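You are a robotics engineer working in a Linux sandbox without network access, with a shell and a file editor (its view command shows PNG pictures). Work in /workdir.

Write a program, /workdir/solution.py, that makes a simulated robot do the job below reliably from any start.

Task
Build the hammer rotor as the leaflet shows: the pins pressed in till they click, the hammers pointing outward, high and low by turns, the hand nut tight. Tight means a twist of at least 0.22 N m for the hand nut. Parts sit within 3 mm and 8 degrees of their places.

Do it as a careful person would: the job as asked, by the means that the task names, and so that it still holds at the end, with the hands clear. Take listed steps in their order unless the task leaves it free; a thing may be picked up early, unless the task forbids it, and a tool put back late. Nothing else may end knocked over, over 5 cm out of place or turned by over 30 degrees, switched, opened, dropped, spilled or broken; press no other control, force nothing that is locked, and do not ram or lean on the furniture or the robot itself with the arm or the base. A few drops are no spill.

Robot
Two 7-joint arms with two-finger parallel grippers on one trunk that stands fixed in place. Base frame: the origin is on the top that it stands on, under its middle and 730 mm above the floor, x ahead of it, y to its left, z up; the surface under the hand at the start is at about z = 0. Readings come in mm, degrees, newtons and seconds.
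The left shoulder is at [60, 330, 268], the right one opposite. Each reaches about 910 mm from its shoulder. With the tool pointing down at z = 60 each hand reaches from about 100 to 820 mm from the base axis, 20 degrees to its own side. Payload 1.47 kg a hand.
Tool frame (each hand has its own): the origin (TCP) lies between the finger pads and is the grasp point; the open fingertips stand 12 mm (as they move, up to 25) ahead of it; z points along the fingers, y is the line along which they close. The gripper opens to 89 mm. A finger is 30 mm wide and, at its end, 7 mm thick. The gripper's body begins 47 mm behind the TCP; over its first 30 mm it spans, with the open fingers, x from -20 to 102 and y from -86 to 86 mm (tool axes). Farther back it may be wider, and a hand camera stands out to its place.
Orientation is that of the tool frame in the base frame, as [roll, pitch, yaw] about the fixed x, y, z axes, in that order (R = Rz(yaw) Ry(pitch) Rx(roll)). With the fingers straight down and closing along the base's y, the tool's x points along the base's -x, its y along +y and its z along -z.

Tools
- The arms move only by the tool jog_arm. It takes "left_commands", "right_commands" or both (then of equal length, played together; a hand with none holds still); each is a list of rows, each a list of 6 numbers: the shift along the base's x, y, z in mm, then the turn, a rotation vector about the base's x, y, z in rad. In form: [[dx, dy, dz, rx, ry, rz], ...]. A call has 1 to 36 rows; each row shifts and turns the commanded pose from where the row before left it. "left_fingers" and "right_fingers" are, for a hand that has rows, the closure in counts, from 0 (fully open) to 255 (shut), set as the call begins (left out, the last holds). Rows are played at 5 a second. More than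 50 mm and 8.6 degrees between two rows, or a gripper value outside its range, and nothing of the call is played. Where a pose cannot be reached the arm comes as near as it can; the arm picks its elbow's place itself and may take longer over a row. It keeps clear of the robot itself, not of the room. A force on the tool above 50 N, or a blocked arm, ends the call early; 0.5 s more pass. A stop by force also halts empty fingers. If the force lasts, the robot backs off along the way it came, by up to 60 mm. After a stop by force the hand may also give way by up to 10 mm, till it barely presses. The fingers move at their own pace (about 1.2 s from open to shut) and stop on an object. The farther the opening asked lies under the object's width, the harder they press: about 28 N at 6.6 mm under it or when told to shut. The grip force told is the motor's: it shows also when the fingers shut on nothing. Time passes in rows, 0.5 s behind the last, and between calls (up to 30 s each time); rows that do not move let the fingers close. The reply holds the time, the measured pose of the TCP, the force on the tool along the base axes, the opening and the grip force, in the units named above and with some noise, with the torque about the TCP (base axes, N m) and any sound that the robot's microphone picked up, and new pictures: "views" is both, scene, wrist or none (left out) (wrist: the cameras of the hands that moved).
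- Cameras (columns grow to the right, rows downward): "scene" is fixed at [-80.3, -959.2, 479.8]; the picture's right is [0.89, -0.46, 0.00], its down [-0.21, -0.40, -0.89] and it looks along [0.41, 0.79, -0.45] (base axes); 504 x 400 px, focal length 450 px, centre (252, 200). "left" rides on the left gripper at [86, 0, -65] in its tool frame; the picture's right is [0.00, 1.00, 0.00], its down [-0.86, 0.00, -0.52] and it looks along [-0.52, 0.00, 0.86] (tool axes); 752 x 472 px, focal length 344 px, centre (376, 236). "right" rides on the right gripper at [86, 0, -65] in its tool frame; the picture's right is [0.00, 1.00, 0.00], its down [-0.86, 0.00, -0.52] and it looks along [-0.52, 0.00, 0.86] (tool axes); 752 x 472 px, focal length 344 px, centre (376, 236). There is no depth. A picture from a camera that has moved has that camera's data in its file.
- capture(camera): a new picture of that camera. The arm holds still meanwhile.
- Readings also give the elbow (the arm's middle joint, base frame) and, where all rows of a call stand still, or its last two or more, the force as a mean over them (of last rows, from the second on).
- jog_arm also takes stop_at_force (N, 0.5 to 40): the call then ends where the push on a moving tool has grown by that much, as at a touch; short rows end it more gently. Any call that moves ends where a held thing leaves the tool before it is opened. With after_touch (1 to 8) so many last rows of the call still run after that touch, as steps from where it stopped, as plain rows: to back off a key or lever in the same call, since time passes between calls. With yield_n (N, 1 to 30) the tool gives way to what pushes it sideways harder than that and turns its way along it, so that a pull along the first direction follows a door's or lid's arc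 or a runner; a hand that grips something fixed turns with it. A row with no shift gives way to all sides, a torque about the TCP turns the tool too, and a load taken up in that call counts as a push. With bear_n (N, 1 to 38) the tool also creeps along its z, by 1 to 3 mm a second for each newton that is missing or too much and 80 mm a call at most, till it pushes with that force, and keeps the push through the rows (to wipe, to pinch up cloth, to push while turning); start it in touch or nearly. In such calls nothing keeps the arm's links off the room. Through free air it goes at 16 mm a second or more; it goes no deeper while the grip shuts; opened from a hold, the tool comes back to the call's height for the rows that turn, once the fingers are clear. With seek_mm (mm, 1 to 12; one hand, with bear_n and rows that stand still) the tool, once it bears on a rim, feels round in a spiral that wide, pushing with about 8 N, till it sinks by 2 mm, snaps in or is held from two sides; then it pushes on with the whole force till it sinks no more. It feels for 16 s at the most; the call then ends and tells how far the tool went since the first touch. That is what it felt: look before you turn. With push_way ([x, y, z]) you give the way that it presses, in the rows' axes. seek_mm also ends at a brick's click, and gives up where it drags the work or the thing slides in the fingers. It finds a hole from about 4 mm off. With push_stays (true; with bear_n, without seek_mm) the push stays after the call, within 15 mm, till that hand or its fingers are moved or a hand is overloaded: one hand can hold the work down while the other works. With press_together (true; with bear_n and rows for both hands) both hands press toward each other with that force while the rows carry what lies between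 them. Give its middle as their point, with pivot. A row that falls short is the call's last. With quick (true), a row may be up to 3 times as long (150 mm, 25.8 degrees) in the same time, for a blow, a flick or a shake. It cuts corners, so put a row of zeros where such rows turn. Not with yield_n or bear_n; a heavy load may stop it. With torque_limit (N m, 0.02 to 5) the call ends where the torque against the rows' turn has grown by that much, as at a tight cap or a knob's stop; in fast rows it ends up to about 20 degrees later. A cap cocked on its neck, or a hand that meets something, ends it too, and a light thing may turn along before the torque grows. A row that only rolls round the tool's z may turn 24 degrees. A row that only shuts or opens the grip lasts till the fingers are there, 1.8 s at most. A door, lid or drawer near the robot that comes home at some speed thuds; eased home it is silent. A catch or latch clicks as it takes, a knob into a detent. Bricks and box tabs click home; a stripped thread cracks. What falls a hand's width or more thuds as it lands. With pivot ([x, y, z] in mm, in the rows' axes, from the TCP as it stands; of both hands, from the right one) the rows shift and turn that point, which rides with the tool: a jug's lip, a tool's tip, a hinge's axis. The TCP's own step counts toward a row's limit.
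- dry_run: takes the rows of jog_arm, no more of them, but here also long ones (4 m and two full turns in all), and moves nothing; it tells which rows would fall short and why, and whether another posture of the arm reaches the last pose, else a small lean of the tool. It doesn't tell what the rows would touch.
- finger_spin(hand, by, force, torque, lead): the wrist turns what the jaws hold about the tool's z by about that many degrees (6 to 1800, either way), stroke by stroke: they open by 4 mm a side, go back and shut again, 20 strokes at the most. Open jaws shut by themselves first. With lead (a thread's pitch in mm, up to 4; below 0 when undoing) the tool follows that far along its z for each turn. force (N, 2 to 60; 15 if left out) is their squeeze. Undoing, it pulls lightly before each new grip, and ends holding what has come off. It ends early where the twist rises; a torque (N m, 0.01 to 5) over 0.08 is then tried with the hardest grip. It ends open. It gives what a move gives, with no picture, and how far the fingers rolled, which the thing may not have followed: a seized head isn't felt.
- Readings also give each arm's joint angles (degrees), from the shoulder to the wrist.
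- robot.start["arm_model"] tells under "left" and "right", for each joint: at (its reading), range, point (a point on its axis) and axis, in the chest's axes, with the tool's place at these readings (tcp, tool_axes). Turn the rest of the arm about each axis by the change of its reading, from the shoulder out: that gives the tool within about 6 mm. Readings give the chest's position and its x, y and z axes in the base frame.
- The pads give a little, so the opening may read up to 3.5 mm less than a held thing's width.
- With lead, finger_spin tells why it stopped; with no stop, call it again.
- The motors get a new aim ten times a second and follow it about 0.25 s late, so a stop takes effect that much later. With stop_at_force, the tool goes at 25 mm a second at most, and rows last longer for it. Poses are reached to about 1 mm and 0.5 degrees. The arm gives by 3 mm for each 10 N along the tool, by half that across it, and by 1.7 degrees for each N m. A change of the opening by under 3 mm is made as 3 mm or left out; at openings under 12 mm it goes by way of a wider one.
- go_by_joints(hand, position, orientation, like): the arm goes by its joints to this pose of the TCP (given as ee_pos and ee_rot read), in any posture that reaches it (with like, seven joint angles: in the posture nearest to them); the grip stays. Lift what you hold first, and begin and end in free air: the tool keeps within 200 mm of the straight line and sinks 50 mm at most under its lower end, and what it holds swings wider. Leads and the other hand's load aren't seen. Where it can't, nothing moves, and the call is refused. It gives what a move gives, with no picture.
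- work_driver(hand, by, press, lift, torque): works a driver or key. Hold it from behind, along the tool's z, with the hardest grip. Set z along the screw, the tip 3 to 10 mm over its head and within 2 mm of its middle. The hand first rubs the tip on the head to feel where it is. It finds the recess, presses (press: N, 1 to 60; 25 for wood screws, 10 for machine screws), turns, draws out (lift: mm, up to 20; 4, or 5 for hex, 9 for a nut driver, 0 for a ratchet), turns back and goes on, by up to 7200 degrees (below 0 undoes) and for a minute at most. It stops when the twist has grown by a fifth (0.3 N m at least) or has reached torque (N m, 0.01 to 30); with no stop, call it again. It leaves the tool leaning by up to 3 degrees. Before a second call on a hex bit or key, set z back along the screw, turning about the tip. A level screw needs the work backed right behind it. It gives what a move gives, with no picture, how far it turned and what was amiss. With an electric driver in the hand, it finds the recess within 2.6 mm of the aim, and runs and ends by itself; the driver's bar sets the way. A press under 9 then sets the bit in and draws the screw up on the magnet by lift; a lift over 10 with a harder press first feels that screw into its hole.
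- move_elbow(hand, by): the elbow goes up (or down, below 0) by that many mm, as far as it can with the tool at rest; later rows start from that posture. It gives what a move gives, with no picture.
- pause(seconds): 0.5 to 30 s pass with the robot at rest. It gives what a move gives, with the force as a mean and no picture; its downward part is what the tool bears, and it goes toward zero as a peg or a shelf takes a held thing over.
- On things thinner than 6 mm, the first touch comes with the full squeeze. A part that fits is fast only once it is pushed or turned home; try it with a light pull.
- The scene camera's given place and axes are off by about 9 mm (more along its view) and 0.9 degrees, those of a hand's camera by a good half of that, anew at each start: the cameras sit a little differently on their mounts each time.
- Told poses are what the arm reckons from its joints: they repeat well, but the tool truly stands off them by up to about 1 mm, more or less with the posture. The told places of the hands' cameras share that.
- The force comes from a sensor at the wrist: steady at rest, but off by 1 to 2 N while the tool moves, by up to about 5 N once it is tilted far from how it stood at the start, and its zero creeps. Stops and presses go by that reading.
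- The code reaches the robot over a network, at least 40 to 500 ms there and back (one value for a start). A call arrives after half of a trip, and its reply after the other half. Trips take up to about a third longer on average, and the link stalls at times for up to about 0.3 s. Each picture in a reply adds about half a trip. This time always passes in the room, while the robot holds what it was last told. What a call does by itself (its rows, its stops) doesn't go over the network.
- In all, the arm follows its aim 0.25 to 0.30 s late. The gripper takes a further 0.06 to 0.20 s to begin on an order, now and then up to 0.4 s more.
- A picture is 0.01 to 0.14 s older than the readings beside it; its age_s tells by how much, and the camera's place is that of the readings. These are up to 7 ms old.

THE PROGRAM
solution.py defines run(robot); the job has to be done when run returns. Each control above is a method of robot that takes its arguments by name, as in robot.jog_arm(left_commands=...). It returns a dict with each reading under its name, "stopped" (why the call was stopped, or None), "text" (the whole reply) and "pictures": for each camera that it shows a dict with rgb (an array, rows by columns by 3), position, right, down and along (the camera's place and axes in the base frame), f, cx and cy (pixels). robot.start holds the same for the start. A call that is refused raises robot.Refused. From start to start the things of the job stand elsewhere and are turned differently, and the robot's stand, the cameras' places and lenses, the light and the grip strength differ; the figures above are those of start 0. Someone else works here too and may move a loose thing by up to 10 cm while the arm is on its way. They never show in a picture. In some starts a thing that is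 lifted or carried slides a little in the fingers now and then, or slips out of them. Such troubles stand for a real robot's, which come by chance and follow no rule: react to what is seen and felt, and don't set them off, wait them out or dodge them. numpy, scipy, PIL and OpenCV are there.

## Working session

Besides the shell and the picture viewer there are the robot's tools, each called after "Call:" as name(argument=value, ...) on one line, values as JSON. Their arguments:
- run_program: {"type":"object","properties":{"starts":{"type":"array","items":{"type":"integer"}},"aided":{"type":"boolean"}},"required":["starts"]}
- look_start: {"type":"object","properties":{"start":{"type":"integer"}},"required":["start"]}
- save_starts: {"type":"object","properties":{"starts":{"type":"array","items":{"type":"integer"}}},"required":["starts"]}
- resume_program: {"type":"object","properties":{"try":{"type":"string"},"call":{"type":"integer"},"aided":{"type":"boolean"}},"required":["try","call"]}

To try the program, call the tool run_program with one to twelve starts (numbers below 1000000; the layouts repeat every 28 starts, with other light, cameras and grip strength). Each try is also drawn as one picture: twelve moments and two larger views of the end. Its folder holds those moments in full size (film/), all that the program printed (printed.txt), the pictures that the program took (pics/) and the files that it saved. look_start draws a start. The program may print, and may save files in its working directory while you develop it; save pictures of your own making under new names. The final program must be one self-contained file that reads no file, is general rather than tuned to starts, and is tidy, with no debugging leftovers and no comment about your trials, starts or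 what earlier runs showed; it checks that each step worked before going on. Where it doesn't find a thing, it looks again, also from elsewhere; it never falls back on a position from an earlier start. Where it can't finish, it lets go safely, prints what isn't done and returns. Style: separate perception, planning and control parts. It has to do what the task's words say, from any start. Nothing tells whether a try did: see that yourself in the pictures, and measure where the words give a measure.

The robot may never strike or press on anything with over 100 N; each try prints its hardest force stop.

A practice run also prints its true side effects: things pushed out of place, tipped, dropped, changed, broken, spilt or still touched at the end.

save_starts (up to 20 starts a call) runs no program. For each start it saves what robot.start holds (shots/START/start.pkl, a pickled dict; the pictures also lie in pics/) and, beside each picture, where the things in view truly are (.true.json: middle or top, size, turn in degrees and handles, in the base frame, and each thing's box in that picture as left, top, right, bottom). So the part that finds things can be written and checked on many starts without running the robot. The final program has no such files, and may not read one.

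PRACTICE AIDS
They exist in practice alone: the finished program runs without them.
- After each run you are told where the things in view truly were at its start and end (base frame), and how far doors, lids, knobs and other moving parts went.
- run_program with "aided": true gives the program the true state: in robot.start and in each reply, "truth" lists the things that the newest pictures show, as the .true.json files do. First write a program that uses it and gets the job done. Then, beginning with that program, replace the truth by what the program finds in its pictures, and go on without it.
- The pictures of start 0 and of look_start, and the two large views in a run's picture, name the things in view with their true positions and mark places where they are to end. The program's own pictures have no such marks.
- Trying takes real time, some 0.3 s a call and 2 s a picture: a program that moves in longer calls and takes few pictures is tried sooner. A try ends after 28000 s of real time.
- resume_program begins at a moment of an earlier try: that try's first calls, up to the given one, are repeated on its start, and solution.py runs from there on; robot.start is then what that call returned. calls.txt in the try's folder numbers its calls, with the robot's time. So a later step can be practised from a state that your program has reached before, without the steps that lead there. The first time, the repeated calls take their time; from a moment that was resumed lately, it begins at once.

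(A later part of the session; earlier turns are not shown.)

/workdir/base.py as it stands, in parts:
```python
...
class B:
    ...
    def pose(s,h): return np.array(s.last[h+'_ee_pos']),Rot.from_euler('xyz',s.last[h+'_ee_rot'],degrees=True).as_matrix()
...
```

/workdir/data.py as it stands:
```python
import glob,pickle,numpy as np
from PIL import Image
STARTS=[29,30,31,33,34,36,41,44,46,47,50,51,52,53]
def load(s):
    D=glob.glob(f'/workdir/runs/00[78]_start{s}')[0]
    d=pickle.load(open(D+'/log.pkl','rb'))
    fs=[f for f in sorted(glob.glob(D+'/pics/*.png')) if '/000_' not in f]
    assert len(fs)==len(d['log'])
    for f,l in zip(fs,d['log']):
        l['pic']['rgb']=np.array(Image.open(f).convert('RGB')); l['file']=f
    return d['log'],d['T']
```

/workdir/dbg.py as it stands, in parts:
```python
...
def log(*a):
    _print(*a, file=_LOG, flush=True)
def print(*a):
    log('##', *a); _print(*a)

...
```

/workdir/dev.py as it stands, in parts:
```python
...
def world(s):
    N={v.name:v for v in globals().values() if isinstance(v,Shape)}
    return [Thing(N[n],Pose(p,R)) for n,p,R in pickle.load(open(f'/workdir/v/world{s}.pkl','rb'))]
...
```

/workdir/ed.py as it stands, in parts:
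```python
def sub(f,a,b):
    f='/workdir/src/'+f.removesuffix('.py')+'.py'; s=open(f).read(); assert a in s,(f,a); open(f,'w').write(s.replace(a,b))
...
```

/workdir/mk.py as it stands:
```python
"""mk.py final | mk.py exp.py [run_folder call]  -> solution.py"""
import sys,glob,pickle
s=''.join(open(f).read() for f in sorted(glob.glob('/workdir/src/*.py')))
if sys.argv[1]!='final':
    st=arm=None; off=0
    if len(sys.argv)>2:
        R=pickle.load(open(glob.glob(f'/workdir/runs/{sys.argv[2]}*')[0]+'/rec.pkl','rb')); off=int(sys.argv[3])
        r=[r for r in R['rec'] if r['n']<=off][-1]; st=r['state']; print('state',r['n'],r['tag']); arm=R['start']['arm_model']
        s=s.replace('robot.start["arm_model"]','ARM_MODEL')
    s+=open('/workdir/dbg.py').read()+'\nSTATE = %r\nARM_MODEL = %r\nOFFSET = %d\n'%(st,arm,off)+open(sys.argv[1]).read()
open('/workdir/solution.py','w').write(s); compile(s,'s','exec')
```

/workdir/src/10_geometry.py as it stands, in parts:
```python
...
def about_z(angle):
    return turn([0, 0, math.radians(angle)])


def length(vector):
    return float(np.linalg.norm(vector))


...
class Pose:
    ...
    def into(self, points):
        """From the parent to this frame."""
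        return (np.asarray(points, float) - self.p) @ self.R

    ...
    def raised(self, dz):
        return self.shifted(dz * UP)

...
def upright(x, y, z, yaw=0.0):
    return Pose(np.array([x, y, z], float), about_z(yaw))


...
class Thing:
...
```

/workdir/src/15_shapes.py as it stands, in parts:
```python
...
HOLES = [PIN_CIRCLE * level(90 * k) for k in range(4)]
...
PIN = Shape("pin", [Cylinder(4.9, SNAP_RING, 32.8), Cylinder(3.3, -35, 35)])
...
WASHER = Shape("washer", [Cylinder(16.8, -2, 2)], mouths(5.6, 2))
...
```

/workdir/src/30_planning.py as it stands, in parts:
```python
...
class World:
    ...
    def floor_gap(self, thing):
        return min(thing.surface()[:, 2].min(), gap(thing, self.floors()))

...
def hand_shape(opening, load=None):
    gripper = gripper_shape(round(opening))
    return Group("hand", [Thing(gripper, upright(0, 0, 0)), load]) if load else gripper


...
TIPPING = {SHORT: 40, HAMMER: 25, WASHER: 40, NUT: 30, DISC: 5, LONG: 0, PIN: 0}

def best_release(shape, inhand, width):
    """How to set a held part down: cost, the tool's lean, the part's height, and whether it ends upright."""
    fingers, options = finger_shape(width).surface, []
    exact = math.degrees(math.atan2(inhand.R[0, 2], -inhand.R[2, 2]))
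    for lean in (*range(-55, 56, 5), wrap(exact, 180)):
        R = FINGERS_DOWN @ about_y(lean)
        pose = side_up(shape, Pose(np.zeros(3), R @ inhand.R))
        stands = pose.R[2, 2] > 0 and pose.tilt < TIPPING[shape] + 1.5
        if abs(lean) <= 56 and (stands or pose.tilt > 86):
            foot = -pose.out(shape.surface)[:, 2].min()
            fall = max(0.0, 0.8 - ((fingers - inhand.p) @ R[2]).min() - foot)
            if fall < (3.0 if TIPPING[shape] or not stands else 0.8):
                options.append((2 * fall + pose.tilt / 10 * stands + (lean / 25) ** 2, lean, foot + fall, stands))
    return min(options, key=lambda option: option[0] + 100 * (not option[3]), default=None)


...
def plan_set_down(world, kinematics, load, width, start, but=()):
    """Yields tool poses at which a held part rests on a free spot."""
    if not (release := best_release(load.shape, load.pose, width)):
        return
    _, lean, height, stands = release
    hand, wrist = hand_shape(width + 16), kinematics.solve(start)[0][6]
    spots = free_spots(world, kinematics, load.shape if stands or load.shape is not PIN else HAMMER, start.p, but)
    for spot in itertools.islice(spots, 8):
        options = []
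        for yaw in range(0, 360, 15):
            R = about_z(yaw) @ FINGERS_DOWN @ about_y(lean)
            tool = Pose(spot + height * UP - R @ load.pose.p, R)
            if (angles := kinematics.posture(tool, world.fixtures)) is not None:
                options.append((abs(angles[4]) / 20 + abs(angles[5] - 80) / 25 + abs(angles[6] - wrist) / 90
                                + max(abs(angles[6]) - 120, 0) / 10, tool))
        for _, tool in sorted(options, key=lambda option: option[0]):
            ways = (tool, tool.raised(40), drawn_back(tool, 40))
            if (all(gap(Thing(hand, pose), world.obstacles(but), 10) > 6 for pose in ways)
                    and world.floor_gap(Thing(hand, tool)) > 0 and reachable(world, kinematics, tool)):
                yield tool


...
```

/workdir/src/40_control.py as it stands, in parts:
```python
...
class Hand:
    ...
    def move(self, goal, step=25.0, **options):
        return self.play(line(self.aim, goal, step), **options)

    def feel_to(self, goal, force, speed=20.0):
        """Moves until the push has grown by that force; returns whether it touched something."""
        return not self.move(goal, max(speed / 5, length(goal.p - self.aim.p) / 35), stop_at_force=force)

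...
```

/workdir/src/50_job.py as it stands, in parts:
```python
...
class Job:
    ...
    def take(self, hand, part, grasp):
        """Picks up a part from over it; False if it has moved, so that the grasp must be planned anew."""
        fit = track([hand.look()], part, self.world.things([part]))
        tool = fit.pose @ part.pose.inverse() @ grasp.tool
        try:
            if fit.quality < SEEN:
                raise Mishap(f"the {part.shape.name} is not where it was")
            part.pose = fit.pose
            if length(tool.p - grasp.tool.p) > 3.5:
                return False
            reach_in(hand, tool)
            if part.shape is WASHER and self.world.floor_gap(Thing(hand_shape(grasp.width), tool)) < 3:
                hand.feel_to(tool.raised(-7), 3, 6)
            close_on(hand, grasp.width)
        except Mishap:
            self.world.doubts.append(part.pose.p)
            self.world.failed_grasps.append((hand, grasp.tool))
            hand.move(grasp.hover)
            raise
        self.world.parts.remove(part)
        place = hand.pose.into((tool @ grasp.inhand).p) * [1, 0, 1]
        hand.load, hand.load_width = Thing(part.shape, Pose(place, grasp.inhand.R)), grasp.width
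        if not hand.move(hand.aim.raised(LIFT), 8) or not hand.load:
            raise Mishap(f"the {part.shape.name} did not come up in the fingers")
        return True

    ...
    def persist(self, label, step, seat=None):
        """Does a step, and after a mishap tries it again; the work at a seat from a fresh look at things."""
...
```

```bash
cd /workdir; for s in 282 289 291; do echo "=== $s"; ./lg 026_start$s | grep -E "^( +#|##|==)" | grep -n -E "pin|lowered|load" | cut -c1-200 | head -60; done 2>&1 | head -150
```

```text
=== 282
6:  # parts hamme 274,-332,19 q0.78; hamme 278,-388,19 q0.74; hamme 282,-444,19 q0.73; hamme 285,-500,19 q0.71; hand  517,-475,16 q0.86; long  388,284,23 q0.84; long  489,218,23 q0.82; long  542,289,9
9:  # plan pin 1 right [450. 116.  43.] T0 direct lean0 [ 0.    0.   32.04] cost0.0
10:  # track pin [ 0.1 -0.5  0. ] [-0. -0.  0.] q0.88 n80 
11:== mark 95 holding pin 1 wall313
12:  # load [0. 0. 0.] [0. 0. 0.] q0.56 n101 
14:  # lowered True [0.6 0.3 1.6] entry 8.0
16:  # seated pin 0 [ 0.8 -0.4 -0.3] [0.9 1.9 0. ] q0.69 n82
17:== mark 104 done pin 1 wall359
18:  # plan pin 2 left [449. 172.  43.] T0 direct lean0 [ 0.    0.   32.04] cost0.0
19:  # track pin [ 0.2 -0.1  0. ] [ 0. -0. -0.] q0.86 n80 
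20:== mark 113 holding pin 2 wall386
21:  # load [0. 0. 0.] [0. 0. 0.] q0.44 n100 
23:  # lowered False [ 0.2 -0.1 17.2] entry 8.0
24:  # load [0. 0. 0.] [0. 0. 0.] q0.47 n102 
26:  # lowered False [ 0.4  0.2 18.3] entry 8.0
27:  # load [0. 0. 0.] [0. 0. 0.] q0.47 n102 
29:  # lowered False [ 0.4  0.6 18.1] entry 8.0
30:## pin 2: it does not go onto its seat
32:  # lowered False [ 3.4 -0.5  9.1] entry 15.8
35:  # seated pin 90 [0.2 0.6 1.4] [-1.9  0.9 -0. ] q0.12 n252
40:  # parts hamme 282,-444,19 q0.72; hamme 274,-332,19 q0.64; hamme 285,-500,19 q0.62; hamme 278,-387,19 q0.59; hand  517,-476,16 q0.80; long  388,283,23 q0.80; long  489,217,23 q0.78; long  542,289,
42:  # plan pin 2 right [451. 115.  43.] T0 direct lean0 [ 0.    0.   32.04] cost0.0
43:  # track pin [-0.5 -0.5  0. ] [0. 0. 0.] q0.89 n80 
44:== mark 212 holding pin 2 wall740
45:  # load [0. 0. 0.] [0. 0. 0.] q0.65 n96 
47:  # lowered True [ 0.3 -0.3 -0.7] entry 8.0
49:  # seated pin 90 [-0.1  0.1 -0.1] [ 0.3 -0.7 -0. ] q0.77 n82
50:== mark 221 done pin 2 wall787
51:  # plan pin 3 left [450. 227.  43.] T0 direct lean0 [ 0.    0.   32.04] cost0.0
52:  # track pin [ 0.2 -0.3  0. ] [-0.  0. -0.] q0.87 n80 
53:== mark 229 holding pin 3 wall811
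54:  # load [0. 0. 0.] [0. 0. 0.] q0.57 n101 
56:  # lowered True [ 0.6 -1.9  0.1] entry 8.0
58:  # seated pin 180 [ 1.1  0.6 -0.6] [-0.9  1.5 -0. ] q0.77 n82
59:== mark 239 done pin 3 wall849
60:  # plan pin 4 left [451. 283.  43.] T0 direct lean0 [ 0.    0.   32.04] cost0.0
61:  # track pin [-0.1 -0.4  0. ] [-0. -0.  0.] q0.72 n80 
62:== mark 245 holding pin 4 wall862
63:  # load [0. 0. 0.] [0. 0. 0.] q0.51 n101 
65:  # lowered True [ 0.6 -0.5 -0.3] entry 8.0
67:  # seated pin -90 [ 0.5 -0.3  0.1] [1.3 2.9 0. ] q0.56 n82
68:== mark 254 done pin 4 wall901
72:  # load [0. 0. 0.] [0. 0. 0.] q0.60 n65 
74:  # lowered True [0.  0.7 0. ] entry 58.0
81:  # load [0. 0. 0.] [0. 0. 0.] q0.73 n65 
83:  # lowered True [ 0.2 -0.2 -0.2] entry 58.0
90:  # load [0. 0. 0.] [0. 0. 0.] q0.72 n82 
92:  # lowered True [-0.3 -0.4  0.1] entry 58.0
99:  # load [0. 0. 0.] [0. 0. 0.] q0.66 n81 
101:  # lowered True [ 0.5 -0.4 -0.2] entry 58.0
108:  # load [0. 0. 0.] [0. 0. 0.] q0.53 n112 
110:  # lowered True [-0.2 -0.8 -0.1] entry 48.0
117:  # load [0. 0. 0.] [0. 0. 0.] q0.80 n112 
119:  # lowered True [0.3 0.4 0.1] entry 48.0
126:  # load [0. 0. 0.] [0. 0. 0.] q0.68 n112 
128:  # lowered True [-0.2 -0.8 -0.2] entry 28.0
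135:  # load [ 0.3 -0.2  0.8] [-0.1  4.6 -0.2] q0.68 n112 
137:  # lowered True [-0.4  0.3  1.3] entry 28.0
147:  # load [0. 0. 0.] [0. 0. 0.] q0.63 n82 
149:  # lowered True [-0.3 -0.4 -0.2] entry 40.0
=== 289
6:  # parts hamme 260,-358,19 q0.66; hamme 258,-414,19 q0.62; hamme 256,-470,19 q0.59; hamme 254,-526,19 q0.57; hand  484,-553,16 q0.80; long  513,240,23 q0.82; long  320,227,23 q0.80; long  514,166,2
9:  # plan pin 1 right [450.  66.  43.] T0 direct lean0 [ 0.    0.   32.04] cost0.0
10:  # track pin [-0.3  0.3  0. ] [ 0. -0. -0.] q0.67 n80 
11:== mark 95 holding pin 1 wall271
12:  # load [0. 0. 0.] [0. 0. 0.] q0.48 n101 
14:  # lowered True [ 0.7  0.  -0.3] entry 8.0
16:  # seated pin 0 [ 0.4 -0.2 -0.7] [0.8 1.8 0. ] q0.60 n82
17:== mark 104 done pin 1 wall313
18:  # plan pin 2 left [450. 122.  43.] T0 direct lean0 [ 0.    0.   32.04] cost0.0
19:  # track pin [-0.   0.3  0. ] [-0.  0. -0.] q0.89 n80 
20:== mark 113 holding pin 2 wall336
21:  # load [0. 0. 0.] [0. 0. 0.] q0.43 n101 
23:  # lowered False [-0.5 -0.5  8.7] entry 8.0
24:  # load [0. 0. 0.] [0. 0. 0.] q0.42 n101 
26:  # load [-0.2  0.  10.7] [-0.5  0.5  0. ] q0.57 n102 
28:  # lowered True [-1.3 -2.  -1.1] entry 8.0
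30:  # seated pin 90 [-0.4  0.7 -0.9] [-1.4 -0.9  0. ] q0.68 n82
31:== mark 134 done pin 2 wall462
32:  # plan pin 3 left [450. 178.  43.] T0 direct lean0 [ 0.    0.   32.04] cost0.0
33:  # track pin [-0.1  0.6  0. ] [ 0.  0. -0.] q0.92 n80 
34:== mark 140 holding pin 3 wall483
35:  # load [0. 0. 0.] [0. 0. 0.] q0.54 n101 
37:  # lowered True [-0.7 -0.5 -0.1] entry 8.0
39:  # seated pin 180 [ 1.   0.4 -0.2] [-1.   2.3  0. ] q0.77 n82
40:== mark 150 done pin 3 wall527
41:  # plan pin 4 left [451. 234.  43.] T0 direct lean0 [ 0.    0.   32.04] cost0.0
42:  # track pin [-0.2  0.3  0. ] [-0.  0. -0.] q0.90 n80 
43:== mark 156 holding pin 4 wall543
44:## pin 4: the left arm did not arrive: stopped in row 12 (left hand): the held thing left the tool; the commanded pose is now the measured one
50:  # parts hamme 261,-358,19 q0.69; hamme 258,-414,19 q0.63; hamme 256,-470,19 q0.60; hamme 254,-526,19 q0.58; hand  484,-553,16 q0.81; long  512,240,23 q0.82; long  320,227,23 q0.81; long  514,166,
52:  # plan pin 4 right [409.  37.  13.] T90 direct lean40 [ 3.41  0.   36.34] cost22.8
53:  # track pin [-2.4 -0.1  0. ] [ 0.  -0.  -0.2] q0.77 n104 
54:== mark 233 holding pin 4 wall774
55:  # load [0. 0. 0.] [0. 0. 0.] q0.45 n86 
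58:  # lowered True [-1.9  1.1  1.1] entry 8.0
60:  # seated pin -90 [0.  0.6 0.2] [-1. -1. -0.] q0.33 n78
63:  # seated pin -90 [-1.2  1.2  0.3] [ 0.1 -1.1 -0. ] q0.61 n187
64:== mark 261 done pin 4 wall860
68:  # load [0. 0. 0.] [0. 0. 0.] q0.59 n65 
70:  # lowered True [ 1.1  0.7 -0.2] entry 58.0
77:  # load [0. 0. 0.] [0. 0. 0.] q0.67 n66 
79:  # lowered True [0.2 0.2 0.2] entry 58.0
86:  # load [0. 0. 0.] [0. 0. 0.] q0.69 n81 
88:  # lowered True [ 0.4  0.1 -0.1] entry 58.0
95:  # load [0. 0. 0.] [0. 0. 0.] q0.66 n81 
97:  # lowered True [0.3 0.2 0.1] entry 58.0
104:  # load [0. 0. 0.] [0. 0. 0.] q0.73 n112 
106:  # lowered True [-0.4  1.3  0.6] entry 48.0
113:  # load [0. 0. 0.] [0. 0. 0.] q0.68 n112 
115:  # lowered True [ 0.7 -0.2  0.1] entry 48.0
122:  # load [0. 0. 0.] [0. 0. 0.] q0.61 n112 
124:  # lowered True [ 0.5 -0.1 -0. ] entry 28.0
131:  # load [0. 0. 0.] [0. 0. 0.] q0.58 n112 
133:  # lowered True [ 0.3 -0.5 -0.2] entry 28.0
140:  # load [0. 0. 0.] [0. 0. 0.] q0.70 n82 
142:  # lowered True [-0.8 -0.4 -0. ] entry 40.0
169:  # load [0. 0. 0.] [0. 0. 0.] q0.68 n81 
171:  # lowered True [ 0.6  0.3 -0.1] entry 40.0
178:  # load [0. 0. 0.] [0. 0. 0.] q0.68 n66 
180:  # lowered True [ 0.  -0.3 -0.9] entry 20.0
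=== 291
8:  # parts hamme 257,-384,19 q0.73; hamme 282,-550,19 q0.71; hamme 273,-494,19 q0.66; hamme 265,-439,19 q0.66; hand  497,-518,16 q0.82; long  519,27,23 q0.83; long  482,208,23 q0.82; long  321,240,23
11:  # plan pin 1 left [463.  53.  43.] T0 direct lean0 [ 0.    0.   32.04] cost0.0
12:  # track pin [ 0.  -0.3  0. ] [-0.  0. -0.] q0.90 n80 
13:## pin 1: the pin did not come up in the fingers
19:  # parts hamme 281,-550,19 q0.75; hamme 257,-384,19 q0.71; hamme 265,-439,19 q0.69; hamme 273,-494,19 q0.69; hand  497,-518,16 q0.85; long  519,27,23 q0.82; long  321,240,23 q0.80; long  483,208,2
21:  # plan pin 1 right [464.  52.  43.] T0 direct lean0 [ 0.    0.   32.04] cost0.0
22:  # track pin [-0.   0.1  0. ] [ 0. -0.  0.] q0.84 n80 
23:== mark 239 holding pin 1 wall771
24:  # load [0. 0. 0.] [0. 0. 0.] q0.58 n102 
26:  # lowered True [-0.4  0.2  1. ] entry 8.0
28:  # seated pin 0 [ 0.7 -0.3 -1.1] [ 0.6  0.8 -0. ] q0.69 n82
29:== mark 248 done pin 1 wall810
30:  # plan pin 2 right [459. 108.  43.] T0 direct lean0 [ 0.    0.   32.04] cost0.0
31:  # track pin [0.2 0.3 0. ] [-0.  0.  0.] q0.94 n80 
32:== mark 254 holding pin 2 wall830
33:  # load [0. 0. 0.] [0. 0. 0.] q0.45 n93 
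35:  # lowered False [-0.8 -0.3 22.3] entry 8.0
36:  # load [0. 0. 0.] [0. 0. 0.] q0.40 n96 
38:  # lowered False [-0.7 -0.6 22.9] entry 8.0
39:  # load [0. 0. 0.] [0. 0. 0.] q0.42 n89 
41:  # lowered False [-0.3 -0.  23.7] entry 8.0
42:## pin 2: it does not go onto its seat
44:  # lowered False [ 0.9  0.6 24. ] entry 15.8
47:  # seated pin 90 [-0.  -0.1 -0.9] [ 0.1  1.  -0. ] q0.09 n246
52:  # parts hamme 281,-550,19 q0.70; hamme 257,-384,19 q0.69; hamme 273,-495,19 q0.69; hamme 265,-440,19 q0.68; hand  497,-518,16 q0.84; long  483,208,23 q0.78; long  520,27,23 q0.79; long  321,240,2
54:  # plan pin 2 left [464.  52.  43.] T0 direct lean0 [ 0.    0.   32.04] cost0.0
55:  # track pin [-1.3 -0.1  0. ] [ 0.  0. -0.] q0.94 n80 
```

```bash
cd /workdir; cat entry.py; python3 entry.py 2>&1 | tail -40 | cut -c1-220
```

```text
import re,sys,glob,collections
C=collections.defaultdict(collections.Counter)
for pre in sys.argv[1:]:
  for d in sorted(glob.glob(f'runs/{pre}*')):
    L=open(d+'/log.txt').read().split('\n'); lab=''
    for i,l in enumerate(L):
        if m:=re.search(r'holding ([a-z ]+?)( \d)? cpu',l): lab=m.group(1); k=int(m.group(2) or 0); lab=('short' if (k%2==0)==('lower' in lab) else 'long') if 'spacer' in lab else lab
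        if 'recover' in l: lab='setdown'
        if '# lowered' in l:
            j=i-1; seg=[]
            while '# track' not in L[j] and '==' not in L[j]: seg.append(L[j]); j-=1
            s=' '.join(seg); key=('10' if "force': 10" in s else '')+('seek' if 'seek' in s else '')+('peck' if 'peck' in s else '')+('' if 'True' in l else ' FAIL')
            C[lab][key or 'ok']+=1
for k,v in C.items(): print(k,dict(v))
```

```bash
cd /workdir; for s in 281 290; do echo "=== $s"; ./lg 026_start$s | grep -B9 -A3 -m1 "lowered False" | cut -c1-260; done
```

```text
=== 281
186 t399 {right 4} [183.0 150.8 57.8] [179.9 0.0 75.4] F [-0.1 -0.5 -0.4] T [0.07 -0.01 0.0] w 20.0 27.3 ez526  | 
== mark 186 holding lower spacer 4 wall736
188 t404 {right 20} [378.5 -149.8 149.6] [-180.0 0.0 -49.3] F [-0.2 -0.3 -0.3] T [0.04 -0.03 -0.01] w 20.0 27.4 ez565  | 
189 t406 {right 1 views: wrist} [378.4 -149.5 149.5] [-180.0 0.0 -49.2] F [-0.3 -0.3 -0.4] T [0.03 -0.04 0.0] w 20.0 28.1 ez565  | 
  # load [0. 0. 0.] [0. 0. 0.] q0.59 n66 
  # track rotor [-0.1 -0.1  0. ] [0.  0.  0.3] q0.46 n396 
190 t408 {right 9 stop_at_force: 6} [378.5 -149.4 108.0] [-180.0 0.0 -49.2] F [-0.1 -0.4 -0.4] T [0.06 -0.02 -0.01] w 20.0 28.3 ez566  | 
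191 t410 {right 29 stop_at_force: 7} [378.7 -149.4 103.3] [-179.8 0.0 -49.2] F [-0.3 -0.2 -0.2] T [0.03 -0.04 -0.01] w 20.0 28.2 ez564 STOP | stopped in row 5 (right hand): asked force
192 t412 {right 27 stop_at_force: 10} [379.1 -148.9 96.1] [-179.7 0.0 -49.2] F [-0.2 0.0 0.3] T [0.06 -0.03 -0.01] w 20.0 27.6 ez565 STOP | stopped in row 7 (right hand): asked force
  # lowered False [ 0.1  0.9 50.6] entry 58.0
193 t415 {right 11 stop_at_force: 12} [378.1 -149.6 150.2] [-179.7 0.0 -49.2] F [-0.2 -0.3 -0.6] T [0.03 -0.03 0.0] w 20.0 28.3 ez564  | 
195 t417 {right 3} [379.1 -150.0 149.3] [180.0 -0.2 -59.4] F [-0.2 -0.4 -0.3] T [0.05 -0.02 -0.01] w 20.0 28.0 ez565  | 
196 t418 {right 1 views: wrist} [379.1 -149.9 149.3] [180.0 -0.2 -59.4] F [-0.3 -0.3 -0.3] T [0.03 -0.04 -0.01] w 20.0 27.7 ez565  | 
=== 290
329 t560 {right 4} [218.6 182.0 65.9] [180.0 0.1 78.6] F [0.3 0.3 -0.1] T [-0.04 0.06 -0.01] w 19.5 28.0 ez503  | 
== mark 329 holding lower spacer 4 wall995
331 t565 {right 20} [394.6 -160.4 149.6] [180.0 0.0 -51.6] F [0.3 0.3 0.1] T [-0.04 0.06 0.0] w 19.5 28.3 ez564  | 
332 t566 {right 1 views: wrist} [394.6 -160.2 149.7] [-179.9 0.0 -51.5] F [-0.1 0.4 0.0] T [-0.06 0.01 0.0] w 19.5 28.5 ez564  | 
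  # load [0. 0. 0.] [0. 0. 0.] q0.59 n66 
  # track rotor [-0.1  0.1  0. ] [ 0.   0.  -0.2] q0.53 n411 
333 t568 {right 9 stop_at_force: 6} [394.6 -160.2 108.5] [180.0 0.0 -51.5] F [0.1 0.4 0.1] T [-0.05 0.02 0.01] w 19.5 28.5 ez565  | 
334 t570 {right 29 stop_at_force: 7} [394.5 -159.6 103.3] [-179.7 -0.1 -51.7] F [0.2 0.3 -0.2] T [-0.04 0.03 -0.01] w 19.1 27.9 ez564 STOP | stopped in row 5 (right hand): asked force
335 t572 {right 27 stop_at_force: 10} [395.2 -160.3 99.3] [-179.7 -0.3 -51.7] F [0.1 0.5 -0.2] T [-0.06 0.03 0.0] w 18.8 28.2 ez564 STOP | stopped in row 6 (right hand): asked force
  # lowered False [ 0.6  0.9 53.8] entry 58.0
336 t574 {right 11 stop_at_force: 12} [394.5 -160.6 149.7] [179.8 0.0 -51.7] F [0.0 0.6 -0.2] T [-0.09 0.0 0.0] w 18.8 28.1 ez564  | 
338 t576 {right 2} [394.4 -160.5 149.4] [179.8 0.0 -51.7] F [0.1 0.7 -0.2] T [-0.1 0.03 0.0] w 18.8 27.6 ez565  | 
339 t576 {right 1 views: wrist} [394.5 -160.5 149.4] [179.8 0.0 -51.7] F [0.0 0.8 -0.1] T [-0.11 0.0 -0.01] w 18.8 27.7 ez565  | 
```

```bash
cd /workdir; python3 entry.py 024 025 026
```

```text
pin {'ok': 88, '10': 40, '10seek': 14, ' FAIL': 10, 'peck FAIL': 3, '10seek FAIL': 1, 'peck': 1}
short {'ok': 113, '10': 15, '10 FAIL': 4, '10seek': 3}
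long {'ok': 123, '10': 10, ' FAIL': 23, '10 FAIL': 1}
hammer {'ok': 136}
rotor disc {'10': 2, 'ok': 27}
washer {'ok': 15, '10seek': 2, '10 FAIL': 30, '10': 3}
hand nut {'ok': 20}
setdown {'ok': 1, '10seek FAIL': 2, 'peck FAIL': 1, ' FAIL': 1}
```

```bash
cd /workdir; for s in 281 290; do ./lg 026_start$s | grep "seated pin"; done; cat pins.py | head -30; sed -n 18,45p src/30_planning.py; sed -n 356,420p src/30_planning.py
```

```text
  # seated pin 0 [ 0.7 -0.3  0.4] [0.9 2.1 0. ] q0.50 n82
  # seated pin 90 [0.3 0.3 1.7] [-0.   0.2  0. ] q0.71 n84
  # seated pin 180 [-0.3  0.2  1.3] [ 0.4 -1.   0. ] q0.75 n84
  # seated pin -90 [ 0.4  0.8 -0.5] [1.4 1.  0. ] q0.22 n82
  # seated pin -90 [1.4 0.2 0.1] [-0.8  2.4 -0.4] q0.55 n246
  # seated pin 0 [0.7 0.1 0. ] [-0.3  2.8 -0. ] q0.56 n82
  # seated pin 90 [-0.2 -0.   0.4] [-0.7 -1.7 -0. ] q0.74 n82
  # seated pin 180 [0.2 0.4 0.6] [-0.1  0.2  0. ] q0.78 n82
  # seated pin -90 [ 0.6  0.1 -0.7] [-0.3  2.4  0. ] q0.64 n82
import sys,glob,re
for d in sorted(glob.glob(f'runs/{sys.argv[1]}*')):
    out=[];cur=None
    for l in open(d+'/log.txt'):
        if 'holding pin' in l: cur=[]
        elif cur is not None and ('done pin' in l or 'mark' in l): out.append(' '.join(cur)); cur=None
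        elif cur is not None:
            m=re.search(r"'(stop_at_force|bear_n)': (\d+).*?\} \[[^,]+, [^,]+, ([\d.]+)\].*? F \[([^\]]+)\]",l)
            if m and m[2]!='6': cur.append('%s%s:%s%s'%(m[1][0]*(m[1][0]=='b'),m[2],m[3],'*' if 'snap' in l else ''))
    print(d[-3:],' | '.join(out))
class Seat:
    """A place on the rotor for one part, in the hub's frame."""
    shape: Shape
    pose: Pose
    label: str


def leaflet_steps():
    """The seats of each step of the leaflet; hammers lie high and low by turns."""
    def on_pin(k, shape, foot, label, outward=0.0):
        x, y, _ = (PIN_CIRCLE + outward) * level(90 * k)
        return Seat(shape, upright(x, y, foot - shape.bottom, 90 * k), f"{label} {k + 1}")

    steps = [[], [], [], []]
    for k in range(4):
        lower, upper = (SHORT, LONG) if k % 2 else (LONG, SHORT)
        shelf = FLANGE_TOP + 2 * lower.top
        steps[0].append(on_pin(k, PIN, PIN_FOOT, "pin"))
        steps[1].append(on_pin(k, lower, FLANGE_TOP, "lower spacer"))
        steps[2].append(on_pin(k, HAMMER, shelf, "hammer", HAMMER_HOLE))
        steps[3].append(on_pin(k, upper, shelf + 2 * HAMMER.top, "upper spacer"))
    foot = BOSS_TOP
    for shape in (DISC, WASHER, NUT):
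        steps.append([Seat(shape, upright(0, 0, foot - shape.bottom), shape.name)])
        foot += 2 * shape.top
    return [sorted(step, key=lambda seat: seat.pose.p[2]) for step in steps]


def entry_height(seat):
    """How far above its seat a part first meets the rotor."""
    tip = {PIN: FLANGE_TOP, DISC: SHAFT_TOP, WASHER: SHAFT_TOP, NUT: SHAFT_TOP}.get(seat.shape, PIN_FOOT + 2 * PIN.top)
    return tip - (seat.pose.p[2] + seat.shape.bottom)


def tool_at_seat(world, seat, spin, inhand):
    return world.rotor.pose @ seat.pose @ upright(0, 0, 0, spin) @ inhand.inverse()


def over_seat(tool, seat):
    """The tool pose from which the seat is looked at, with the part above the top of the rotor."""
    return tool.raised(SHAFT_TOP + 16 - (seat.pose.p[2] + seat.shape.bottom))


def choose_spin(world, kinematics, seat, inhand, wrist):
    """The turn of a held part about its axis that suits the hand best at the seat; None if none does."""
    hand, options = hand_shape(GRIPS[seat.shape][0] + 10), []
    for spin in range(0, 360, {HAMMER: 360, DISC: 90}.get(seat.shape, 10)):
        tool = tool_at_seat(world, seat, spin, inhand)
        if (angles := kinematics.posture(tool, world.fixtures)) is not None:
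            outward = world.rotor.pose.R @ (seat.pose.p * [1, 1, 0]) / PIN_CIRCLE
            cost = abs(angles[6] - wrist) / 100 + max(abs(angles[6]) - 125, 0) / 8 - 2 * outward @ tool.R[:, 0]
            options.append((cost, spin, tool))
    best = (math.inf, None)
    for cost, spin, tool in sorted(options, key=lambda option: option[0]):
        if cost >= best[0]:
            break
        room = gap(Thing(hand, tool.raised(3)), world.things(), 4) * (lowest(hand, tool) > 10)
        cost += 4 - room
        if room > 2 and cost < best[0] and kinematics.posture(over_seat(tool, seat), world.fixtures) is not None:
            best = (cost, spin)
    return best[1]


def reachable(world, kinematics, tool):
    """Whether the arm can come in to a tool pose and lift off from it."""
    poses = (tool, drawn_back(tool), tool.raised(40))
    return all(kinematics.posture(pose, world.fixtures) is not None for pose in poses)


def plan_fetch(world, hands, part, seat):
    """Yields (hand, grasp), best first, with which the part can be taken straight to its seat."""
    options, grasps = [], straight_grasps(part)
    if part.shape is PIN and part.pose.tilt > 45:
        grasps = [grasp for grasp in leaning_grasps(world, part)
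                  if grasp.inhand.R[2, 2] < -0.6 and grasp.inhand.into([0, 0, fingertip(grasp.width)])[2] > -15]
    for hand, grasp in itertools.product(hands, grasps):
        if (angles := hand.kinematics.posture(grasp.tool, world.fixtures)) is not None:
            reach = max(hand.kinematics.radius(thing.pose.p) for thing in (part, world.rotor))
            strain = abs(angles[6]) / 90 + max(abs(angles[6]) - 110, 0) / 5 + max(reach - 500, 0) / 15 + 3 * hand.parked
            options.append((grasp.cost + strain, hand, grasp, angles[6]))
    refused = dict.fromkeys(hands, 0)
    for hand, grasp, wrist in with_room(world, part, options):
        if (refused[hand] < 6 and not world.has_failed(hand, grasp.tool)
                and reachable(world, hand.kinematics, grasp.tool)):
            if choose_spin(world, hand.kinematics, seat, grasp.inhand, wrist) is not None:
                yield hand, grasp
            else:
                refused[hand] += 1


# How far from upright a part may be let go and still come to rest on its face.
TIPPING = {SHORT: 40, HAMMER: 25, WASHER: 40, NUT: 30, DISC: 5, LONG: 0, PIN: 0}
```

```bash
cd /workdir; cat > t39.py <<'E'
from dev import *
import re
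for D in sorted(glob.glob('runs/024*'))+sorted(glob.glob('runs/025*')):
    R=pickle.load(open(D+'/rec.pkl','rb'))['rec']
    out=[]
    for lab in ('done pin 4','done lower spacer 3','done hammer 3'):
        n=[r['n'] for r in R if r['tag']==lab]
        if not n: continue
        V=[r for r in R if r['tag']=='view' and r['n']<=n[0] and r.get('truth')]
        if not V: continue
        T=V[-1]['truth']; hub=[t for t in T if t['name']=='rotor hub']
        if not hub: continue
        hp=upright(*hub[0]['centre'][:2],0,np.degrees(np.arctan2(V[-1]['state']['rotor'][2][1][0],V[-1]['state']['rotor'][2][0][0])))
        s=[]
        for k in range(4):
            c=[t for t in T if t['name'].endswith('hammer pin') and length((hp.into(np.array(t['centre']))-HOLES[k])[:2])<6]
            if c: s.append('%s T%s'%((about_z(-90*k)@(hp.into(np.array(c[0]['centre']))-HOLES[k]))[:2].round(1),c[0].get('tilt')))
        out.append(' '.join(s))
    print(D[-3:],' || '.join(out))
E
python3 t39.py | head -14 | cut -c1-260
```

```text
142 [0.2 0.3] T2 || [-0.8  0.7] T1 || [-0.7 -0.5] T1 [-0.8  0.5] T1
150 [ 1.5 -0.3] T3 || [0.5 0.1] T0 || [0.5 0.8] T0
152 [1.2 0.7] T2 || [-0.7 -0.5] T2 || [0.2 0.2] T1
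153 [ 1.6 -0.6] T3 || [ 0.2 -0.3] T0 || [ 0.2 -0.3] T1
154 [ 1.8 -0.3] T3 || [ 0.4 -0.1] T1 || [ 0.4 -0.2] T1
155 [1.4 0.1] T2 || [ 0.  -0.2] T0 || [-0.2 -1.4] T1
156 [1.2 0.5] T2 || [ 0.2 -0.2] T0 || [0.2 0.1] T0
157 [ 1.4 -0.5] T3 || [0.3 0.4] T1 || [0.3 0.4] T1
158 [0.4 0.4] T2 || [-0.1 -0.5] T0 || [-0.1 -0.1] T0
159 [-0.2  0.5] T0 [ 1.  -0.2] T2 [ 1.3 -1.1] T2 || [-1.2 -0.1] T1 || [0.1 0.1] T1
160 [1. 0.] T2 || [1.  0.2] T1 || [0.9 0.7] T2
165 [ 1.1 -0.1] T2 || [-0.9 -0.5] T1 [0.  0.6] T1 || [0. 1.] T0
160 [-1.  -0.1] T1 || [-0.   0.3] T2 || [0.9 1.5] T1
196 [0.1 0.7] T1 || [0.5 1.2] T2 || [ 0.2 -0.3] T1
```

```bash
cd /workdir; cat > /tmp/e.py <<'E'
from ed import *
sub('50_job','''            if part.shape is WASHER and self.world.floor_gap(Thing(hand_shape(grasp.width), tool)) < 3:
                hand.feel_to(tool.raised(-7), 3, 6)
''','''            if part.shape is WASHER and self.world.floor_gap(Thing(hand_shape(grasp.width), tool.raised(-3))) < 0:
                if not hand.feel_to(tool.raised(-7), 3, 6):
                    hand.move(tool)
''')
E
cat ed.py; PYTHONPATH=. python3 /tmp/e.py; sed -n 62,76p src/30_planning.py; sed -n 228,355p src/30_planning.py; cat full3.py
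```

```text
def sub(f,a,b):
    f='/workdir/src/'+f.removesuffix('.py')+'.py'; s=open(f).read(); assert a in s,(f,a); open(f,'w').write(s.replace(a,b))
def between(f,a,b,new):
    f='/workdir/src/'+f.removesuffix('.py')+'.py'; s=open(f).read(); i=s.index(a); j=s.index(b,i+1) if b else len(s); open(f,'w').write(s[:i]+new+s[j:])
    def floors(self):
        return [Thing(FLOORS[thing.shape], thing.pose)
                for thing in self.fixtures + [Thing(FLANGE, self.rotor.pose)] if thing.shape in FLOORS]

    def obstacles(self, but=()):
        """Everything but the floors."""
        above_flange = [Thing(SPINDLE, part.pose) if part.shape is HUB else part for part in members([self.rotor])]
        return [thing for thing in self.things([self.rotor, *but]) if thing.shape not in FLOORS] + above_flange

    def loose(self, shape):
        return [part for part in self.parts if part.shape is shape]

    def floor_gap(self, thing):
        return min(thing.surface()[:, 2].min(), gap(thing, self.floors()))

def side_up(shape, pose):
    """The same resting pose with the part's z upward, where both its faces are alike."""
    flip = pose.R[2, 2] < 0 and shape not in (PIN, DISC, NUT)
    return Pose(pose.p, pose.R @ about_x(180)) if flip else pose


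# Width of each part between the pads, and how far below its top the fingertips reach.
GRIPS = {PIN: (10, 28), LONG: (19.5, 17), SHORT: (19.5, 8), HAMMER: (22, 6.5),
         DISC: (35.5, 12), WASHER: (34, 4), NUT: (40, 11)}
FLOOR_ROOM = 1.2


@dataclass(eq=False)
class Grasp:
    """A tool pose on a part; inhand is the part's pose in the tool frame."""
    tool: Pose
    inhand: Pose
    width: float
    cost: float = 0.0
    opening: float = 0.0

    @property
    def hover(self):
        return drawn_back(self.tool)

    @property
    def in_and_out(self):
        """The way from the hover to the part, and away with it."""
        return [self.tool, self.tool.raised(LIFT), self.hover.raised(LIFT), self.hover.raised(2 * LIFT)]


def straight_grasps(part):
    """Grasps from the part's upper face, from which it can go straight onto the rotor."""
    shape, pose = part.shape, side_up(part.shape, part.pose)
    if pose.R[2, 2] < math.cos(math.radians(75 if shape is DISC else 50)):
        return
    width, depth = GRIPS[shape]
    if shape is HAMMER:
        choices = [(pose @ upright(0, 0, 0, end), -9, lean, yaw)
                   for end in (0, 180) for lean in (0, 13, 24) for yaw in (0, 180)]
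    elif pose.tilt > 12:
        uphill = pose @ upright(0, 0, 0, heading(pose.R[2]))
        choices = [(uphill, shift, 0, yaw) for shift in (0, 4, 7) for yaw in (0, 180)]
    else:
        choices = [(pose @ upright(0, 0, 0, yaw), shift, 0, 0) for yaw in range(0, 360, 15) for shift in (0, -8, 8)]
    for (frame, shift, lean, yaw), lift in itertools.product(choices, (0, 1.3)):
        tips = Pose(np.array([shift, 0, shape.top - depth + lift]), about_y(lean) @ about_z(yaw) @ FINGERS_DOWN)
        tool = drawn_back(frame @ tips, fingertip(width))
        inhand = tool.inverse() @ (frame if shape is HAMMER else pose)
        yield Grasp(tool, inhand, width, 3 * lift + lean / 3 + 0.8 * abs(shift))


def closing_lines(shape, pose):
    """Yields the level lines along which a part can be pinched: direction, width and points of contact."""
    axis, solid = pose.R[:, 2], shape.solids[0]
    if shape is HAMMER:
        for k in range(3):
            if abs(pose.R[2, k]) < 0.3:
                spans = [[0] if j == k else np.linspace(-1, 1, 7) * min(solid.high[j], 8) for j in range(3)]
                contacts = list(itertools.product(*spans))
                yield from ((side * pose.R[:, k], 2 * solid.high[k], contacts) for side in (1, -1))
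        return
    spine = np.linspace(solid.z0, solid.z1, 41)[:, None] * UP
    if pose.tilt < 5:
        yield from ((level(yaw), GRIPS[shape][0], spine) for yaw in range(0, 360, 15))
        return
    yield from ((side * unit(np.cross(axis, UP)), GRIPS[shape][0], spine) for side in (1, -1))
    if pose.tilt > 80:
        yield from ((side * level(heading(axis)), 2 * shape.top, circle(0.7 * solid.radius, 16)[0]) for side in (1, -1))


def leaning_grasps(world, part):
    """Grasps with the tool leaning about the line of closing, as deep as the floor allows."""
    shape, pose = part.shape, side_up(part.shape, part.pose)
    floors = [thing for thing in world.floors() if thing.distance(pose.p) < 70]
    for closing, width, contacts in closing_lines(shape, pose):
        contacts, tip, slender = pose.out(contacts), fingertip(width), shape is PIN and width < PIN.top
        sideways = unit(np.cross(closing, UP))
        plumb = np.column_stack([-sideways, closing, np.cross(closing, sideways)])
        tips = np.array(list(itertools.product(np.linspace(-PAD_HALF_WIDTH, PAD_HALF_WIDTH, 13),
                                               np.array([-1, 1]) * (width / 2 + 5), [tip, tip - 6])))
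        for lean in range(-55, 56, 5):
            R, grasps = plumb @ about_y(lean), []
            for shift in (-20, 0, 20) if slender else range(-12, 13, 3):
                lag = PAD_HALF_WIDTH * np.sign(R[2, 0]) * R[:, 0] * (slender and pose.tilt > 45 and abs(lean) > 15)
                tool = Pose(contacts.mean(0) + shift * sideways + lag - tip * R[:, 2], R)
                sinks = np.arange(8, -12, -0.5) if shape is not DISC else np.array([5.5 - 15.5 * abs(R[2, 0])])
                trials = tool.out(tips) - sinks[:, None, None] * UP
                room = np.min([trials[..., 2]] + [floor.distance(trials) for floor in floors], axis=(0, 2))
                tool = tool.raised(-sinks[np.argmax(room > FLOOR_ROOM)])
                x, _, z = tool.into(contacts).T
                held = np.clip(np.minimum(PAD_HALF_WIDTH - np.abs(x), tip - z) / 3, 0, 1).mean()
                held *= 11 if slender else 1
                if held > 0.3 and room.max() > FLOOR_ROOM:
                    cost = 25 * (1 - min(held, 0.8)) + (lean / 20) ** 2 + abs(shift) / 50
                    grasps.append(Grasp(tool, tool.inverse() @ pose, width, cost))
            yield from dict.fromkeys(grasps[:1] + sorted(grasps, key=lambda grasp: grasp.cost)[:1] + grasps[-1:])


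def fit_fingers(world, part, grasp):
    """The grasp with the opening that leaves most room, and dearer if that is little; None if too little."""
    if world.floor_gap(Thing(hand_shape(grasp.width), grasp.tool)) < FLOOR_ROOM - 0.5:
        return None
    obstacles, options = world.obstacles([part]), []
    for play in (8.0, 4.0):
        hand = hand_shape(min(grasp.width + 2 * play, WIDEST))
        room = min(gap(Thing(hand, drawn_back(grasp.tool, back)), obstacles, 12) for back in (0, 25, HOVER))
        room *= world.floor_gap(Thing(hand, grasp.tool)) > FLOOR_ROOM - 0.5
        options.append((min(room, 1.5 * play), play))
        if room > 6:
            break
    room, play = max(options)
    if room <= 2:
        return None
    return replace(grasp, cost=grasp.cost + 12 - room, opening=min(grasp.width + 2 * play, WIDEST))


def with_room(world, part, options):
    """Yields the (cost, hand, grasp, ...) options that the fingers fit, cheapest first, without their cost."""
    fitted = []
    for cost, hand, grasp, *rest in sorted(options, key=lambda option: option[0]) + [(math.inf, None, None)]:
        fitted.sort(key=lambda option: option[0])
        while fitted and fitted[0][0] <= cost:
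            yield fitted.pop(0)[1:]
        if grasp and not world.has_failed(hand, grasp.tool) and (roomy := fit_fingers(world, part, grasp)):
            fitted.append((cost + roomy.cost - grasp.cost, hand, roomy, *rest))


def main(job):
    import random
    rnd = random.Random(int(abs(job.hands[0].pose.p.sum() * 10) + job.hands[0].robot.start['pictures']['scene']['rgb'][::40, ::40].sum()))
    W = {PIN: 1, LONG: .5, SHORT: .5, HAMMER: 1, DISC: 2, WASHER: 8, NUT: 8}
    drops = rnd.choices(job.seats, [W[s.shape] for s in job.seats], k=4)
    soft = [rnd.choice(job.seats[:4])]
    line_up, play, press_pin = Job.line_up, Hand.play, Job.press_pin
    armed = []
    def lu(self, hand, seat):
        if seat in drops:
            drops.remove(seat); armed.append(seat)
        return line_up(self, hand, seat)
    def pl(self, poses, opening=None, **k):
        if armed and self.load and len(poses) > 3:
            seat = armed.pop(); n = rnd.randrange(1, len(poses) - 2)
            if not play(self, poses[:n]): return False
            play(self, poses[n:n + 3], self.opening + 8); self.load = None
            log('## dropped', seat.label, n, len(poses), poses[n].p.round(), 'rotor', job.world.rotor.pose.p.round())
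            raise Mishap('injected')
        return play(self, poses, opening, **k)
    def pp(self, hand, seat, forces):
        if seat in soft and not hand.heard_click:
            soft.remove(seat); log('## not pressed', seat.label); return
        press_pin(self, hand, seat, forces)
    Job.line_up, Hand.play, Job.press_pin = lu, pl, pp
    try:
        job.build(); print('built')
    except Mishap as m:
        print(m, job.undone())
    job.clear_hands()
```

```bash
cd /workdir; cat > /tmp/e.py <<'E'
from ed import *
sub('30_planning','def best_release(shape, inhand, width):','def best_release(shape, inhand, width, leeway=0.0):')
sub('30_planning','if fall < (3.0 if TIPPING[shape] or not stands else 0.8):','if fall < leeway + (3.0 if TIPPING[shape] or not stands else 0.8):')
sub('30_planning','''    if not (release := best_release(load.shape, load.pose, width)):
        return
''','''    if not (release := best_release(load.shape, load.pose, width) or best_release(load.shape, load.pose, width, 12)):
        return
''')
E
PYTHONPATH=. python3 /tmp/e.py
cat > p7.py <<'E'
def main(job):
    import random
    rnd = random.Random(int(abs(job.hands[0].pose.p.sum() * 10) + job.hands[0].robot.start['pictures']['scene']['rgb'][::40, ::40].sum()))
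    take = Job.take; ri = reach_in; up = [0]
    def tk(self, hand, part, grasp):
        up[0] = rnd.choice([0, rnd.uniform(4, 14), rnd.uniform(14, 22)]) * (part.shape is PIN and part.pose.tilt < 10)
        log('## shallow', round(up[0], 1))
        return take(self, hand, part, grasp)
    Job.take = tk
    globals()['reach_in'] = lambda hand, tool: ri(hand, tool.raised(up[0]))
    try:
        job.persist("first look", job.lookout.get_bearings)
        for seat in job.seats[:8]:
            job.persist(seat.label, job.fill, seat)
    except Mishap as m:
        print(m)
E
python3 mk.py p7.py
```

```text
(no output)
```

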